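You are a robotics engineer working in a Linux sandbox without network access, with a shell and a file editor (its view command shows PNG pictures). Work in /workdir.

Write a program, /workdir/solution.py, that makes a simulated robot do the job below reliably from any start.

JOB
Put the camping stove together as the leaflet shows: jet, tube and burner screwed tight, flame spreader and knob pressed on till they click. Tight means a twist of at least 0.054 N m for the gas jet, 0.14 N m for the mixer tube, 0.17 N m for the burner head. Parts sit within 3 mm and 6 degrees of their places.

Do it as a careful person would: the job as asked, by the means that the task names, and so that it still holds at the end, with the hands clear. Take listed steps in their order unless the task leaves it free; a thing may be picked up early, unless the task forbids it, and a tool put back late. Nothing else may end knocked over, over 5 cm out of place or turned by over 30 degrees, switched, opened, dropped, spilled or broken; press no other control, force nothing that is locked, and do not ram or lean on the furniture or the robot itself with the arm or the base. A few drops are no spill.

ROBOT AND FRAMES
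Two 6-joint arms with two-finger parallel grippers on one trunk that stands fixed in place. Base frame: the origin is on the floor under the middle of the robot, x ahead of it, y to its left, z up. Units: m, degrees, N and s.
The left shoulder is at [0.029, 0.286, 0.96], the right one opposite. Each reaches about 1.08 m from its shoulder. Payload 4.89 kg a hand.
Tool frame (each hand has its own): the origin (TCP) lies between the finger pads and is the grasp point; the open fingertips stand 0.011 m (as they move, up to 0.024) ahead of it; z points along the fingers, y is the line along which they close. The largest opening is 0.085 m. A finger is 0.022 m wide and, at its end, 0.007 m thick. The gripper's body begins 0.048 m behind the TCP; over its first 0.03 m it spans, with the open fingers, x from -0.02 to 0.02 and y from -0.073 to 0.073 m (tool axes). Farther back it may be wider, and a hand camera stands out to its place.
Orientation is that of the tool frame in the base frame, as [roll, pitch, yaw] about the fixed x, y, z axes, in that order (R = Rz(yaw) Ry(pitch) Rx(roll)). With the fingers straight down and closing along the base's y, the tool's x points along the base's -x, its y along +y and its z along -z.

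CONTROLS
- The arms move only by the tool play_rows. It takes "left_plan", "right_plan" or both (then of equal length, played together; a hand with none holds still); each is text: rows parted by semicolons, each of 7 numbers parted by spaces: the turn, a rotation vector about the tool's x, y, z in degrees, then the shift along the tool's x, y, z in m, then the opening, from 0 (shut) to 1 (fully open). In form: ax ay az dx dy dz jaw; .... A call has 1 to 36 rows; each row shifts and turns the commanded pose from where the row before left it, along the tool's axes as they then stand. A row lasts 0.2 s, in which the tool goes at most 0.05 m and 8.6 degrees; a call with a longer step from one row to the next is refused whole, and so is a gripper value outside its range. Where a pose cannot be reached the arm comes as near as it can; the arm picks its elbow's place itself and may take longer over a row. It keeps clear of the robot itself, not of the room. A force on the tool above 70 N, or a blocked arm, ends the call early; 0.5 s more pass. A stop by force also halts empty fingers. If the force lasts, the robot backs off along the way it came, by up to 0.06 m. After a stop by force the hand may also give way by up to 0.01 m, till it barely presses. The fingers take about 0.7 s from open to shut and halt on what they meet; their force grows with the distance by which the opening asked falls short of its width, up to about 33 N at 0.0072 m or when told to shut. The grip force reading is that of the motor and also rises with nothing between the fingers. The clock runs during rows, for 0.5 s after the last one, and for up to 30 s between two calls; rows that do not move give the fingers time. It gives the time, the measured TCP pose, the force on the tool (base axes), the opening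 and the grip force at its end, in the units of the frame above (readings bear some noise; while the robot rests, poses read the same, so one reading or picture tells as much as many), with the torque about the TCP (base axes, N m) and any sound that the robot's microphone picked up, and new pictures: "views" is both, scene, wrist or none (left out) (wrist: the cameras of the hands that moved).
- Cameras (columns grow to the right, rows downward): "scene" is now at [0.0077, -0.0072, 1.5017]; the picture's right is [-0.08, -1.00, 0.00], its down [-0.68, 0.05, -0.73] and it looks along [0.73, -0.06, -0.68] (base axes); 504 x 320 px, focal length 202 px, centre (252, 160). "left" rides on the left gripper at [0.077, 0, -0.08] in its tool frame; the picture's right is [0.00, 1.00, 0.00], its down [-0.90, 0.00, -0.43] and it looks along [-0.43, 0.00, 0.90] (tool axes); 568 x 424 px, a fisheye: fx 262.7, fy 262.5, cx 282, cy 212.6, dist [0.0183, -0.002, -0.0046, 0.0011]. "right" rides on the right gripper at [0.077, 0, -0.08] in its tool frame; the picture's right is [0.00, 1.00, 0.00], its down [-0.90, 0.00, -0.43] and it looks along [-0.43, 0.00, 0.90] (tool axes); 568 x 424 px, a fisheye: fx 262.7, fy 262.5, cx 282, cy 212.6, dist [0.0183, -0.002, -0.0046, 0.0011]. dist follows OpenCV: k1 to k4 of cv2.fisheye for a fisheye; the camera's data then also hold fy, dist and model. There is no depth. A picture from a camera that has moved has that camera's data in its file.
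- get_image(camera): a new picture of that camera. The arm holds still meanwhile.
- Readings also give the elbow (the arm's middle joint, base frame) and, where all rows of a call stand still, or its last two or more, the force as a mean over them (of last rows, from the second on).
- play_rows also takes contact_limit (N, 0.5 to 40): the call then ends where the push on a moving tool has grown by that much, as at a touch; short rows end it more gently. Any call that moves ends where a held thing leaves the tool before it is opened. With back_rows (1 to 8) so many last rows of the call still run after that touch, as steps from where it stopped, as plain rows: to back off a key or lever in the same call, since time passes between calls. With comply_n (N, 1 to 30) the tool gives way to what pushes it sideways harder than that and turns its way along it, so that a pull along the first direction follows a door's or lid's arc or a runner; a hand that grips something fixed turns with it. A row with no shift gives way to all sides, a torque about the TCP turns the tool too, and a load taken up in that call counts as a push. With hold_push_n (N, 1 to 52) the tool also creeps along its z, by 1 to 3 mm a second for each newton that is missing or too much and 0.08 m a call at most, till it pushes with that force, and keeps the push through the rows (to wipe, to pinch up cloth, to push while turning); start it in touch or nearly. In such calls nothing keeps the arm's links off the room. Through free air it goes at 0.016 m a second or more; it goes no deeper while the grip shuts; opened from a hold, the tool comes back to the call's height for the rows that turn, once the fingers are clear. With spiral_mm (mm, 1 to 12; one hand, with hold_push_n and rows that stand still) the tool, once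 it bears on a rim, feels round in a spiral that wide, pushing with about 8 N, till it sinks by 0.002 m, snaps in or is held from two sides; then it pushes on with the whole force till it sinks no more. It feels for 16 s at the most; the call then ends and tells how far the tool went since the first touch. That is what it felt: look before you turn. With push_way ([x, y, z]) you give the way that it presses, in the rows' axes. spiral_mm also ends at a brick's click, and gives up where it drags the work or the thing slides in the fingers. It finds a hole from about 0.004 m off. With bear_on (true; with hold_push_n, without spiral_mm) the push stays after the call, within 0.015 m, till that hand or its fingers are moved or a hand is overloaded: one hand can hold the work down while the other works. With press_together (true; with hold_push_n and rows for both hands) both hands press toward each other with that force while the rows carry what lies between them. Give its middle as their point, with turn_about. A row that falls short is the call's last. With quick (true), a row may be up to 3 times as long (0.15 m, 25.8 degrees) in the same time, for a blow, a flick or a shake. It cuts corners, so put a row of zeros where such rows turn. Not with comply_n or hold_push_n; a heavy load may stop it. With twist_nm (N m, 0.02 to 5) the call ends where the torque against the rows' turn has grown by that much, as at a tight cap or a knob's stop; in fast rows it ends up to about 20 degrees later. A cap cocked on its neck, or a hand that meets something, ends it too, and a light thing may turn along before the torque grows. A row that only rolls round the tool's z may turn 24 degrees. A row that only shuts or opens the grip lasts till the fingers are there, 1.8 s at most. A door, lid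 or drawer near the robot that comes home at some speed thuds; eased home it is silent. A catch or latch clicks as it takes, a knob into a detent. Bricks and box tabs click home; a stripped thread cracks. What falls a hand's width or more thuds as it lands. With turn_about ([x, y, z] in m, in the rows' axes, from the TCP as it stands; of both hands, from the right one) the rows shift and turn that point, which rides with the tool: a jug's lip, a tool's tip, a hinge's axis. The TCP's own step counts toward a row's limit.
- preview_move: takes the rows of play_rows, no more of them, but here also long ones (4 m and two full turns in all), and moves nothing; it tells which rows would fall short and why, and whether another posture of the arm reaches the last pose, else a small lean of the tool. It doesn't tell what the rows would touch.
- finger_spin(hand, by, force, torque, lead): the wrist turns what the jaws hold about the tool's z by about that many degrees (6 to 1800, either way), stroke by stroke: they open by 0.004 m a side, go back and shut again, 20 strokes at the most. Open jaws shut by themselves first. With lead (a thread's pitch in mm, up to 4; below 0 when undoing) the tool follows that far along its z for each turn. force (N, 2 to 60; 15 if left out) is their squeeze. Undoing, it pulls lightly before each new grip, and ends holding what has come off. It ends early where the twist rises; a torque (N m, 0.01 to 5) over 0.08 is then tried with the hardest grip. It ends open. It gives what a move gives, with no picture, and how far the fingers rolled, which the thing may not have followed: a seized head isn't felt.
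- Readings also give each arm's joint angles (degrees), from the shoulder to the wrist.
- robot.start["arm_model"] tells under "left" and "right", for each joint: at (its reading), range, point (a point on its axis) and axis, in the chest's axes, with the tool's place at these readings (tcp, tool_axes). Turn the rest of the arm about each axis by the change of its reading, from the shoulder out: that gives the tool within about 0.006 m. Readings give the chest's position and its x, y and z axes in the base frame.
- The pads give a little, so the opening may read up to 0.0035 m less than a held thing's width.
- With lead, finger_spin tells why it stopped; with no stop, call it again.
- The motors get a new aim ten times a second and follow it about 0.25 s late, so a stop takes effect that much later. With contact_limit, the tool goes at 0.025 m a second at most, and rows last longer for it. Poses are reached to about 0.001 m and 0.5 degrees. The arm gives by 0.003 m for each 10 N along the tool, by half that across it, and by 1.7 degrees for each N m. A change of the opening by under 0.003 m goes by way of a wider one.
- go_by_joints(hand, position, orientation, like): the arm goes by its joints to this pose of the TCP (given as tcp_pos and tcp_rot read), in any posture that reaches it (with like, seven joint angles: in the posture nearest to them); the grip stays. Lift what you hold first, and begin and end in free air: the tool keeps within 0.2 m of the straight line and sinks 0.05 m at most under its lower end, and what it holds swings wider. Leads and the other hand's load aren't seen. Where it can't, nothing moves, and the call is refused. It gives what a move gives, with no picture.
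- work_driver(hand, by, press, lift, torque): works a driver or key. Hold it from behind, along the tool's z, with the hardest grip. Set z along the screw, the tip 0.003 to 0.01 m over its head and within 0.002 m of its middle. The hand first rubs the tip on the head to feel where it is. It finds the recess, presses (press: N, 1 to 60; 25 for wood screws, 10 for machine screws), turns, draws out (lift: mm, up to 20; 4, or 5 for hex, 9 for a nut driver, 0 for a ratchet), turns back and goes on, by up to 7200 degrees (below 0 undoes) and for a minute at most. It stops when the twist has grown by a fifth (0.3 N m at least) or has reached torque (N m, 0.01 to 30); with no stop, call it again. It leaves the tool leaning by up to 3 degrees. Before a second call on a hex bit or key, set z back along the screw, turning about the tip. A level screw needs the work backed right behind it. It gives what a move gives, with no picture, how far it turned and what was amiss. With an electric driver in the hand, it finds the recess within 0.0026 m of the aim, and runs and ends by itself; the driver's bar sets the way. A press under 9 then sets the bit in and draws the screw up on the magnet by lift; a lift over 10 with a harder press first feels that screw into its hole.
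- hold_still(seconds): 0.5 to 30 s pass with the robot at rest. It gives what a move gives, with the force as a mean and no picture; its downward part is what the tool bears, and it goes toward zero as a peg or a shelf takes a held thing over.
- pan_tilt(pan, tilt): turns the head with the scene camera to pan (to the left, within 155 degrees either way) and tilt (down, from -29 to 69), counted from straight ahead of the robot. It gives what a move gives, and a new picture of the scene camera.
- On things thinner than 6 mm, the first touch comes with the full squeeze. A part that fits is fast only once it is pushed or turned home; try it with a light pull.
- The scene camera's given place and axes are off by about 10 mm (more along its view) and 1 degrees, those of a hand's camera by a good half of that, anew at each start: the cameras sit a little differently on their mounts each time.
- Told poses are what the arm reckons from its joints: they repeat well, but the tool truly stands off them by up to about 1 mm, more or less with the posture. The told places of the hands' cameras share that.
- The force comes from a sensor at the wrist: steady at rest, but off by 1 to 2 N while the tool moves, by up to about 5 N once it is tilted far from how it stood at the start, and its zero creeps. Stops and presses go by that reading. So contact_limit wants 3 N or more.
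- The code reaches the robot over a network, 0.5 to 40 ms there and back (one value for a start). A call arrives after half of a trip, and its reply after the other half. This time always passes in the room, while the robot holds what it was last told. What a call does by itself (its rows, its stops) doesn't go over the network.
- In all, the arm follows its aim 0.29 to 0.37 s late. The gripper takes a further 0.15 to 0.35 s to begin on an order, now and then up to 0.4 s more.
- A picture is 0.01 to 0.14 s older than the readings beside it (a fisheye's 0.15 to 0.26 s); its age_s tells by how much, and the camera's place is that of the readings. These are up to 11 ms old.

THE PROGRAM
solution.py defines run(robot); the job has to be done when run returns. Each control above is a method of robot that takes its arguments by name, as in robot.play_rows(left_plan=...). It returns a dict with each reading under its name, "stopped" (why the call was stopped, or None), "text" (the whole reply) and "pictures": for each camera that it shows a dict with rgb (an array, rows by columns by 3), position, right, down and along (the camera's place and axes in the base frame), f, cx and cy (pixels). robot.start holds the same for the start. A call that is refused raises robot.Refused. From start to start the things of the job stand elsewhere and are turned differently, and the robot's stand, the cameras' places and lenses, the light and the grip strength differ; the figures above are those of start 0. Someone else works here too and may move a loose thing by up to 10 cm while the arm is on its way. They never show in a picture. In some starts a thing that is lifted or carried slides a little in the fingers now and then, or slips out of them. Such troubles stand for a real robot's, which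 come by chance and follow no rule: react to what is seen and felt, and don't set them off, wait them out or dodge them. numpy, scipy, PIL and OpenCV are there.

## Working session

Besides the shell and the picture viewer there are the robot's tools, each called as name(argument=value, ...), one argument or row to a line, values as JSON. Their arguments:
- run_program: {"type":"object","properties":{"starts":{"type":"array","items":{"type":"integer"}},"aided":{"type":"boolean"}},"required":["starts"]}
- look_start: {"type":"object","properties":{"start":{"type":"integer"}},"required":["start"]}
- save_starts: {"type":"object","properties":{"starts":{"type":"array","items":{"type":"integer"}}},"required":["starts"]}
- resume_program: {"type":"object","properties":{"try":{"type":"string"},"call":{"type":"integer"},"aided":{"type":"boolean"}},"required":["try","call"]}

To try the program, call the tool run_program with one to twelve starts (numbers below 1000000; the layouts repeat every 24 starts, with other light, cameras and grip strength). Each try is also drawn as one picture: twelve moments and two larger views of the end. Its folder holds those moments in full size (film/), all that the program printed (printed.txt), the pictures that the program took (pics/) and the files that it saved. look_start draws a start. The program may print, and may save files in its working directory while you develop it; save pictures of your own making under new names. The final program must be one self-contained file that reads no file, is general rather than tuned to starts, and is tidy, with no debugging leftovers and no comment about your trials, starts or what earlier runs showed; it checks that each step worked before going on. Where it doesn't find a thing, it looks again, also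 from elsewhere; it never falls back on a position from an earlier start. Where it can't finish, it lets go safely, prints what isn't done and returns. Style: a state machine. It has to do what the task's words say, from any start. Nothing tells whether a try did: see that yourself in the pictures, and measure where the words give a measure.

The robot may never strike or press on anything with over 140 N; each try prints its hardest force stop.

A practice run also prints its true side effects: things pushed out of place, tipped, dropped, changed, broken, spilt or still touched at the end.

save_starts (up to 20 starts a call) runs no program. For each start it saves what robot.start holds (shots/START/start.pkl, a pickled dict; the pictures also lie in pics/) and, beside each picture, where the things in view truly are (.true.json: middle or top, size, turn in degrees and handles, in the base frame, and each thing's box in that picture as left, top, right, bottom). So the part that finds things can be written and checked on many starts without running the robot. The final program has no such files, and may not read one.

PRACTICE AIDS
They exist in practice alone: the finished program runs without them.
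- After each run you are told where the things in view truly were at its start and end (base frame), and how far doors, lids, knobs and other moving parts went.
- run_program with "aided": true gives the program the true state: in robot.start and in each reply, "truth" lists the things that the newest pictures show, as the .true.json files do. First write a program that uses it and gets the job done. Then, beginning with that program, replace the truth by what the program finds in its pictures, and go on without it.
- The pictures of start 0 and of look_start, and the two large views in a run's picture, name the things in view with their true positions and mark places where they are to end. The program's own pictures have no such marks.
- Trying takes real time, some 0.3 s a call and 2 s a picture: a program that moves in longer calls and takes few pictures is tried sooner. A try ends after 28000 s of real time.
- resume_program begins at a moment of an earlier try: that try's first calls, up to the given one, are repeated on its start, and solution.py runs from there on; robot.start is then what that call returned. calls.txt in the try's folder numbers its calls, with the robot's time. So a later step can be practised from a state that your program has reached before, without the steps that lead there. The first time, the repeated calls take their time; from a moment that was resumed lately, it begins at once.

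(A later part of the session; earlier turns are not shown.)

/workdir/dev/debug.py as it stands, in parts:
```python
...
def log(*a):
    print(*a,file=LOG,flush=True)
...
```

```bash
cd /workdir/dev; cat > ex.sh <<'E'
# usage: ex.sh RUN START FROMCALL TOCALL  -> log without the routine moves
awk -v a=$3 -v b=$4 '{ if (match($0,/#[0-9]+/)) n=substr($0,RSTART+1,RLENGTH-1)+0 } n>=a && n<=b' /workdir/runs/0$1_start$2/log.txt | grep -E -v '^  #' | cut -c1-190
E
sh ex.sh 21 3 95 270 | head -60; sh ex.sh 21 3 560 720
```

```text
@check #95 wick ring left
  stove [879.86  49.48 751.02] yaw 0.1 share 0.41 ([0.874, 0.05, 0.77], -90.0)
  seated True [[0.88, 0.05, 0.774], 0, [0.769, 0.779]]
@choose #102 gas jet left
  plan rough left c0.2 tilt 0/0 roll 2/4 open 25/25 held [-0.   -0.   31.74] to 0
@inspect #102 gas jet left
  refit False [783.59 274.79 759.8 ] tilt 0 score -0.00 ([0.813, 0.219, 0.757], 90)
TROUBLE inspect the gas jet is no longer where it was
@recover #109 gas jet left
@survey #112 gas jet left
  stove [880.16  49.81 750.17] yaw -0.0 share 0.39 ([0.874, 0.05, 0.77], -90.0)
  found [875.17  49.67 750.65] knob[871 -87 759]t0 llar[718 116 747]t0 uard[937 352 747]t0 head[ 796 -226  755]t70 ader[ 945 -233  750]t0 tube[986 101 772]t0  jet[813 220 756]t151
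  cpu 30
@choose #141 gas jet right
  plan rough None
@inspect #142 gas jet left
  refit True [813.42 219.17 756.38] tilt 90 score 1.01 ([0.813, 0.219, 0.757], 90)
  plan left c7.1 tilt 54/36 roll -69/4 open 25/25 held [ 0.61  0.   34.09] to 0
@pick #149 gas jet left
  still True 0.93 shown 1.00
@insert #157 gas jet left
  stove [879.99  49.63 750.91] yaw -0.1 share 0.31 ([0.874, 0.05, 0.77], -90.0)
  LOWER gas jet offset [1.71 4.7  0.  ] miss [1.49 4.79 4.23] push [ 0.5 -0.3  1.3] aimed 0.0
  LOWER gas jet offset [0. 0. 0.] miss [0.42 0.01 0.49] push [ 0.1 -0.1  1. ] aimed 2.2
@check #175 gas jet left
  stove [879.66  49.89 750.97] yaw 0.2 share 0.40 ([0.874, 0.05, 0.77], -90.0)
  seated False [[0.88, 0.05, 0.795], 0, [0.785, 0.804]]
TROUBLE check the gas jet is not on its place
@recover #182 gas jet left
@survey #185 gas jet left
  stove [879.85  49.79 750.47] yaw 0.2 share 0.37 ([0.874, 0.05, 0.77], -90.0)
  found [875.17  49.67 750.65] knob[870 -87 759]t0 llar[717 116 746]t0 uard[936 352 748]t0 head[ 796 -225  755]t70 tube[987 100 773]t0 ader[ 945 -233  750]t0  jet[878  49 794]t7
  cpu 117
@choose #221 gas jet right
  plan rough left c0.9 tilt 3/4 roll -33/4 open 25/25 held [ 0.78  0.   31.71] to 0
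@inspect #222 gas jet left
  refit True [879.44  48.89 799.9 ] tilt 54 score 0.50 ([0.88, 0.05, 0.795], 0)
  plan left c1.8 tilt 38/16 roll -120/4 open 25/25 held [ 3.1   0.   31.31] to 0
@pick #229 gas jet left
  still True 0.52 shown 1.00
@insert #236 gas jet left
  SLID [ 1.26 -0.06  5.76] [-0.    0.05  0.  ]
  stove [882.39  50.63 751.16] yaw -4.5 share 0.39 ([0.876, 0.052, 0.77], -95.0)
  LOWER gas jet offset [ 1.7  4.7 -0. ] miss [ 2.34  5.17 -2.01] push [1.3 0.1 3.7] aimed 0.0
  LOWER gas jet offset [0. 0. 0.] miss [ 0.9   0.44 -2.1 ] push [-0.1 -0.3  6.4] aimed -4.0
  LOWER gas jet offset [0.9 0.  0. ] miss [ 1.4  -0.86 -2.  ] push [-0.3  0.4  6.2] aimed -4.0
  LOWER gas jet offset [-0.9  0.   0. ] miss [-1.31  0.5  -2.93] push [-0.3  0.3  4.5] aimed -4.0
  LOWER gas jet offset [0.  0.9 0. ] miss [-0.94  0.74 -2.73] push [-2.1  0.5  5.7] aimed -4.0
@check #641 gas jet left
  stove [882.32  50.2  751.05] yaw -4.4 share 0.42 ([0.876, 0.051, 0.77], -94.0)
  seated False [[0.882, 0.051, 0.792], 0, [0.783, 0.802]]
TROUBLE check the gas jet is not on its place
@recover #648 gas jet left
@survey #651 gas jet left
  stove [882.48  50.18 750.02] yaw -4.5 share 0.38 ([0.876, 0.051, 0.77], -94.0)
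  found [875.17  49.67 750.65] knob[870 -87 759]t0 llar[718 117 747]t0 uard[936 352 747]t0 head[ 796 -226  755]t70 tube[987 101 773]t0 ader[ 945 -233  750]t0  jet[882  50 791]t2
  cpu 107
@choose #687 gas jet right
@check #687 gas jet right
  stove [882.2   50.78 750.79] yaw -4.6 share 0.31 ([0.876, 0.051, 0.77], -94.0)
  seated True [[0.882, 0.051, 0.792], 0, [0.783, 0.802]]
@choose #694 mixer tube right
  plan rough left c1.5 tilt 16/16 roll 2/-1 open 34/34 held [ 6.34  0.   39.57] to 0
@inspect #695 mixer tube left
  refit True [987.31 100.28 773.59] tilt 0 score 1.00 ([0.987, 0.101, 0.774], 0)
  plan left c1.2 tilt 16/16 roll 9/-1 open 34/34 held [ 6.34  0.   39.57] to 0
@pick #702 mixer tube left
  still True 0.74 shown 1.00
@insert #708 mixer tube left
  stove [882.53  50.   751.22] yaw -4.3 share 0.40 ([0.876, 0.051, 0.77], -94.0)
  LOWER mixer tube offset [0. 0. 0.] miss [-0.   -0.07 -0.44] push [0.5 0.2 1.2] aimed 4.0
@check #718 mixer tube left
```

```bash
cd /workdir; ls; ls dev; wc -l dev/*.py; df -h /workdir
```

```text
__pycache__
dev
dev_bak_020
pics
runs
shots
solution.py
start0
tab.py
ba0.py
base0.py
build.sh
cam.py
debug.py
e1.py
e2.py
e3.py
e4.py
e5.py
e5lib.py
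e6.py
e7.py
e8.py
ed.py
ex.sh
he0.npy
head.py
job.py
kit.py
l.sh
lib.py
motion.py
plan.py
rec.py
ref
refcal.py
s1.py
s2.py
s3.py
s4.py
s4p.py
s5.py
s6.py
see.py
shapes.py
sum.py
t1.py
t10.py
t2.py
t3.py
t3s.py
t4.py
t5.py
t6.py
t7.py
t8.py
t9.py
tp.py
view.py
w.py
zfix.py
    25 dev/ba0.py
    53 dev/base0.py
    68 dev/cam.py
    72 dev/debug.py
    28 dev/e1.py
    40 dev/e2.py
    39 dev/e3.py
    69 dev/e4.py
    87 dev/e5.py
    81 dev/e5lib.py
    12 dev/e6.py
    48 dev/e7.py
    60 dev/e8.py
     9 dev/ed.py
    62 dev/head.py
   362 dev/job.py
   131 dev/kit.py
    65 dev/lib.py
   163 dev/motion.py
   311 dev/plan.py
    30 dev/rec.py
    58 dev/refcal.py
    16 dev/s1.py
    12 dev/s2.py
    12 dev/s3.py
    21 dev/s4.py
     6 dev/s4p.py
     9 dev/s5.py
    10 dev/s6.py
   394 dev/see.py
   191 dev/shapes.py
    21 dev/sum.py
    17 dev/t1.py
    17 dev/t10.py
    19 dev/t2.py
    23 dev/t3.py
     6 dev/t3s.py
     8 dev/t4.py
    26 dev/t5.py
    14 dev/t6.py
    12 dev/t7.py
    26 dev/t8.py
    12 dev/t9.py
    38 dev/tp.py
   157 dev/view.py
    10 dev/w.py
    15 dev/zfix.py
  2965 total
Filesystem      Size  Used Avail Use% Mounted on
/dev/vda        252G  4.4G   77G   6% /
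```

```bash
cd /workdir/dev; cat job.py
```

```text
# ---------------------------------------------------------------- the job

STATIONS = ((0.80, 0.27), (0.80, 0.09)), ((0.68, 0.33), (0.68, 0.12)), ((0.87, 0.36), (0.84, 0.16))
STATION_HEIGHT = 0.945
PECKS = [np.zeros(3)] + [radius * MM * heading(way) for radius, count in ((0.9, 4), (1.7, 8), (2.6, 8))
                         for way in (0, 180, 90, 270, 45, 225, 135, 315)[:count]]
MOST_SETBACKS, MOST_MOVES = 7, 12


class Job:
    """The state machine: each state is a method that returns the next one."""

    def __init__(self, robot):
        self.troubles = Trouble, robot.Refused
        self.arms = [Arm(robot, 'left'), Arm(robot, 'right')]
        self.arm = self.arms[0]     # the arm at work
        self.bench = None
        self.move = None            # the move under way
        self.held = None            # the part in the hand, in the tool's frame
        self.fast = False           # whether the part of this step is tight or has clicked
        self.touched = False        # whether it has been in the hand
        self.setbacks = self.moves = self.sweeps = 0

    def run(self):
        state = self.begin
        while state:
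            try:
                state = state()
            except self.troubles as trouble:
                print(f'{state.__name__}: {trouble}')
                self.setbacks += 1
                state = None if state == self.finish else self.finish if self.setbacks > MOST_SETBACKS + 1 else self.recover
        undone = [step.part.name for step in STEPS if not self.bench or step not in self.bench.done]
        print('Not done: ' + ', '.join(undone) if undone else 'The stove is put together.')

    @property
    def step(self):
        return STEPS[len(self.bench.done)]

    # ---- states

    def begin(self):
        for arm in self.arms:
            arm.move(arm.home)
        return self.survey

    def survey(self):
        """Looks over the whole table for the stove and the loose parts."""
        views = []
        for arm in self.arms:
            self.take_turn(arm)
            for (x, y), way in zip(STATIONS[self.sweeps % len(STATIONS)], (1, -1)):
                self.go(arm.posed(np.array([x, y * arm.sign - 0.03, STATION_HEIGHT]), -UP, -120 * way), FULL_OPENING)
                views += arm.look_round((-120 * way, 0, 120 * way))
        self.sweeps += 1
        self.bench = self.bench or first_sight(views, self.arms)
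        self.bench.find_stove(views)
        if self.touched:
            views += self.look_at(self.bench.stove.p + 0.04 * UP)
        self.bench.find_parts(views, self.step if self.touched else None)
        return self.choose

    def choose(self):
        """Takes up the next step and picks the arm that looks at its part."""
        if len(self.bench.done) == len(STEPS):
            return self.finish
        if self.step not in self.bench.loose:
            raise Trouble(f'the {self.step.part.name} is not to be seen')
        if self.bench.is_placed(self.step):
            return self.check
        self.move = self.plan(roughly=True)
        place = self.bench.loose[self.step].p
        self.take_turn(self.move.arm if self.move else min(self.arms, key=lambda arm: np.linalg.norm(arm.shoulder - place)))
        return self.inspect

    def inspect(self):
        """Looks closely at the part and plans its move."""
        self.moves += 1
        if self.moves > MOST_MOVES:
            raise Trouble(f'no headway with the {self.step.part.name}')
        if not self.bench.refit(self.step, self.look_at(self.bench.loose[self.step].middle), self.setbacks):
            raise Trouble(f'the {self.step.part.name} is no longer where it was')
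        if self.bench.is_placed(self.step):
            return self.check
        self.move = self.plan()
        if not self.move:
            raise Trouble(f'no way to take the {self.step.part.name}')
        if self.move.arm is not self.arm:
            self.take_turn(self.move.arm)
            return self.inspect
        return self.pick

    def pick(self):
        """Takes the part and lifts it."""
        pick, arm = self.move.pick, self.arm
        self.go(hover(pick.at), pick.opening, rest=3)
        if not self.bench.still_there(pick.thing, arm.look()) and self.moves < MOST_MOVES / 2:
            return self.inspect
        self.touched, self.fast = True, False
        self.take(pick)
        drift = arm.pose().see(pick.at)
        self.held = pick.at.see(pick.thing).moved(drift.p * (1, 0, 1), turn_of(drift.R) * (0, 1, 0), np.zeros(3))
        arm.move(hover(arm.aim), step=0.008)
        self.check_grip(pick.thing.shape)
        return self.insert if self.move.socket else self.set_down

    def set_down(self):
        """Leaves the part where it can be taken anew."""
        self.put(self.move.put)
        self.bench.loose[self.step] = self.move.put.thing
        return self.choose

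    def insert(self):
        """Sets the part on its place on the stove, trying round about where it doesn't go on at once."""
        socket, stove = self.move.socket, self.bench.stove
        put = self.peck(socket, lambda: self.line_up(socket, stove.see(self.move.put.at)))
        self.let_go(put, (socket.rim - socket.loose) * MM)
        self.bench.loose[self.step] = put.thing
        self.fast = 'snap' in self.arm.heard
        return self.check if socket is self.step else self.choose

    def check(self):
        """Looks whether the part is on its place, and sees to it that it is fast."""
        step = self.step
        views = self.look_at(self.bench.loose[step].middle)
        self.bench.refit_stove(views)
        if not self.bench.is_seated(step, step.seat if self.fast else (step.seat + step.loose) / 2, views, self.setbacks):
            raise Trouble(f'the {step.part.name} is not on its place')
        if not self.fast and (step.twist or step.clicks):
            return self.screw if step.twist else self.press
        self.bench.mark_done(step)
        self.fast, self.touched, self.setbacks, self.moves = False, False, 0, 0
        return self.choose

    def screw(self):
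        """Runs the part down its thread stroke by stroke, and tightens it."""
        step, bench = self.step, self.bench
        strokes = plan_strokes(bench.stove.carry(step.place(step.seat)), self.arms, bench.terrain(step), self.arm)
        if not strokes:
            raise Trouble(f'no way to turn the {step.part.name}')
        arm, start, stroke = strokes
        if arm is not self.arm:
            self.take_turn(arm)
            return self.check
        centre, left_over = start.thing.p, (step.loose - step.seat) * MM
        self.go(hover(start.at), start.opening)
        for turned in range(0, THREAD_TURN + 720, stroke):
            at = start.at.moved(left_over * max(1 - turned / THREAD_TURN, 0) * UP)
            self.take(Stop(start.thing, at, start.opening))
            if self.stroke(step, centre, stroke):
                self.fast = True
                self.let_go(start, 0, pressed=3 * MM)
                return self.check
            arm.release(start.opening, 1.5 * MM)
            arm.swing(arm.roll(at) - arm.roll(arm.aim), centre)
        raise Trouble(f'the {step.part.name} does not get tight')

    def press(self):
        """Takes hold of the part again and pushes it home."""
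        step, bench = self.step, self.bench
        thing = bench.stove.carry(step.place(step.loose))
        move = plan_move(thing, [thing], self.arms, bench.terrain(step), self.arm)
        if not move:
            raise Trouble(f'no way to press the {step.part.name}')
        self.take_turn(move.arm)
        self.go(hover(move.pick.at), move.pick.opening)
        self.take(move.pick)
        for push in (8, 16, 28):
            self.arm.follow([], rest=6, **self.arm.pushing(push))
            self.fast = 'snap' in self.arm.heard
            if self.fast:
                break
        self.let_go(move.pick, 0, pressed=push * 0.3 * MM)
        if not self.fast:
            raise Trouble(f'the {step.part.name} does not click')
        return self.check

    def recover(self):
        """Gets the hand empty and clear, then starts afresh from what is to be seen."""
        arm = self.arm
        arm.aim = arm.pose()
        holding, width = self.held, float(arm.read('width'))
        if self.bench:
            self.bench.mishaps.append(arm.aim)
        if holding and arm.holds(holding.shape) and self.setbacks <= MOST_SETBACKS:
            arm.move(hover(arm.aim, 0.5), step=0.008)
            self.put(self.move.pick)
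        elif self.bench:
            self.let_go(Stop(None, arm.aim, min(width + 0.008, FULL_OPENING)), 0.02)
        return self.finish if self.setbacks >= MOST_SETBACKS else self.survey

    def finish(self):
        self.go(self.arm.home, FULL_OPENING)

    # ---- what the states are made of

    def take_turn(self, arm):
        """Sends the other arm out of the way."""
        if arm is not self.arm:
            self.go(self.arm.home, FULL_OPENING)
            self.arm = arm

    def go(self, goal, opening=None, rest=1):
        """Takes the tool to a pose, over all that is in the way."""
        arm = self.arm
        if not self.bench:
            arm.opening = opening
            arm.move(goal, rest=rest)
        elif self.held:
            arm.follow(route(arm, goal, self.bench.terrain(self.step), self.held.shape.width, self.held, step=0.022), rest)
            self.check_grip(self.held.shape)
        else:
            poses = route(arm, goal, self.bench.terrain(), max(opening, arm.opening))
            arm.follow(poses, rest, opening=opening)

    def look_at(self, point):
        """Pictures of a place from three sides."""
        arm = self.arm
        rolls = np.array([-120, 0, 120]) * (1 if arm.roll(arm.aim) < 0 else -1)
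        at = viewpoint(arm, point, self.bench.terrain())
        if not at:
            raise Trouble('no way to look there')
        self.go(arm.posed(at.p, at.axis, rolls[0]), FULL_OPENING)
        return arm.look_round(rolls)

    def plan(self, roughly=False):
        """The next move of this step's part: onto the stove, or else to where it can be taken better."""
        bench, step = self.bench, self.step
        if step.part is SUPPORT:
            return plan_support(bench, step, self.arms, self.arm, choose=roughly)
        thing, goal, terrain = bench.loose[step], bench.stove.carry(step.place(step.loose)), bench.terrain(step)
        move = plan_move(thing, [goal], self.arms, terrain, self.arm)
        if move:
            move.socket = step
        if roughly or move and move.cost < FAIR_COST:
            return move
        return plan_set_down(thing, goal, self.arms, terrain, self.arm, move.cost if move else np.inf) or move

    def take(self, stop):
        """Lowers the open fingers round a part and shuts them."""
        arm, part = self.arm, stop.thing.shape
        if np.linalg.norm(arm.aim.p - stop.at.p) > HOVER / 2:
            arm.settle(hover(stop.at, 0.8))
            arm.feel(arm.aim.moved(stop.at.p - hover(stop.at, 0.8).p), force=7)
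        else:
            arm.settle(stop.at)
        if np.linalg.norm(arm.pose().p - stop.at.p) > 2.5 * MM:
            raise Trouble(f'something is in the way at the {part.name}')
        arm.grip(max(part.width - part.squeeze, 0))
        arm.heard = ''
        self.check_grip(part)

    def check_grip(self, part):
        if not self.arm.holds(part):
            raise Trouble(f'the {part.name} is not in the hand')

    def holding_at(self, put, rise):
        """The tool's pose that has the held part a height over its goal."""
        part = put.at.carry(self.held)
        turn = np.degrees(np.cross(part.axis, put.thing.axis))
        return put.at.moved(put.thing.p - part.p + rise * UP, turn, part.p)

    def height_over(self, put):
        return self.arm.pose().carry(self.held).p[2] - put.thing.p[2]

    def lower(self, put, rise, offset=0, aimed=np.inf):
        """Lowers the held part onto its goal, pressing on while it gives but is higher than aimed; gives the push on it."""
        arm = self.arm
        arm.settle(self.holding_at(put, rise).moved(offset), self.held.p)
        idle, height = arm.read('wrist_force'), np.inf
        for force in (5, 8, 8, 8):
            arm.feel(arm.aim.moved(-(self.height_over(put) + 4 * MM) * UP), force)
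            self.check_grip(self.held.shape)
            before, height = height, self.height_over(put)
            if height < aimed or height > before - 1.5 * MM:
                break
        return arm.read('wrist_force') - idle

    def put(self, stop):
        """Sets the held part down on the table, or a support in its holder."""
        self.go(self.holding_at(stop, HOVER))
        if self.held.shape is SUPPORT:
            self.peck(STEPS[-1], lambda: stop)
        else:
            self.lower(stop, 0.02)
            if self.height_over(stop) > 0.012:
                raise Trouble(f'something is under the {self.held.shape.name}')
        self.let_go(stop, 0)

    def line_up(self, socket, planned):
        """Brings the held part over the stove and looks where both are; gives the place to put it."""
        arm, bench = self.arm, self.bench

        def put():
            return Stop(bench.stove.carry(socket.place(socket.loose)), bench.stove.carry(planned), self.move.put.opening)

        over = self.holding_at(put(), (socket.rim - socket.loose + 12) * MM)
        views = []
        for at in (other_side(arm, over, self.held, bench.terrain(self.step)), over):
            self.go(at, rest=3)
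            views.append(arm.look())
        self.held = in_hand(self.held, views)
        for view in views:
            view.mask(view.hand.carry(self.held))
        bench.refit_stove(views)
        return put()

    def peck(self, socket, aim):
        """Lowers the held part till it goes in. Where it sticks it is tried again the way it was pushed, or round about."""
        rise, offsets, pushed = (socket.rim - socket.loose + 3) * MM, list(PECKS), False
        for count in range(len(PECKS) + 8):
            if count % 5 == 0:
                put = aim()
                inside = (socket.stuck - socket.loose - 3) * MM
                if socket.part is JET:
                    inside = min(self.feel_rim(put, rise) - 2 * MM, inside + 2.5 * MM)
            offset = offset + 0.6 * MM * unit(push * (1, 1, 0)) if pushed else offsets.pop(0)
            push = self.lower(put, rise, offset, inside)
            if self.height_over(put) < inside:
                return put
            pushed = np.hypot(*push[:2]) > 1.2 and count % 5 < 4
            self.rise_to(put, rise)
            if not offsets:
                break
        raise Trouble(f'the {self.held.shape.name} does not go in')

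    def feel_rim(self, put, rise):
        """The height at which the held jet touches beside its hole, into which it sinks too little for reckoning to tell."""
        self.lower(put, rise + 2 * MM, 5 * MM * self.arm.aim.R[:, 1])
        height = self.height_over(put)
        self.rise_to(put, rise)
        return height

    def rise_to(self, put, rise):
        self.arm.move(self.arm.aim.moved((rise - self.height_over(put)) * UP), step=0.01, rest=0)

    def let_go(self, stop, clear, pressed=MM):
        """Opens the fingers and draws them up, past a height over the place."""
        arm, self.held = self.arm, None
        arm.release(stop.opening, pressed)
        arm.move(hover(arm.aim, max(1, clear / HOVER + 0.3)), step=0.012)

    def stroke(self, step, centre, degrees):
        """Turns the gripped part: fast till it bears, then bit by bit. Tells whether it is tight."""
        arm = self.arm
        idle, end = arm.twist(centre), arm.roll(arm.aim) + degrees
        while end - arm.roll(arm.aim) > 4:
            if not arm.swing(end - arm.roll(arm.aim), centre, twist_nm=min(step.twist / 2, 0.08), **arm.pushing(4)):
                break
            for count in range(int((end - arm.roll(arm.aim)) / 3)):
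                arm.swing(3, centre, rest=2, **arm.pushing(4 + 50 * step.twist))
                if arm.twist(centre) - idle > step.twist:
                    return True
                if count > 7 and arm.twist(centre) - idle < step.twist / 2:
                    break
        return False


def run(robot):
    Job(robot).run()
```

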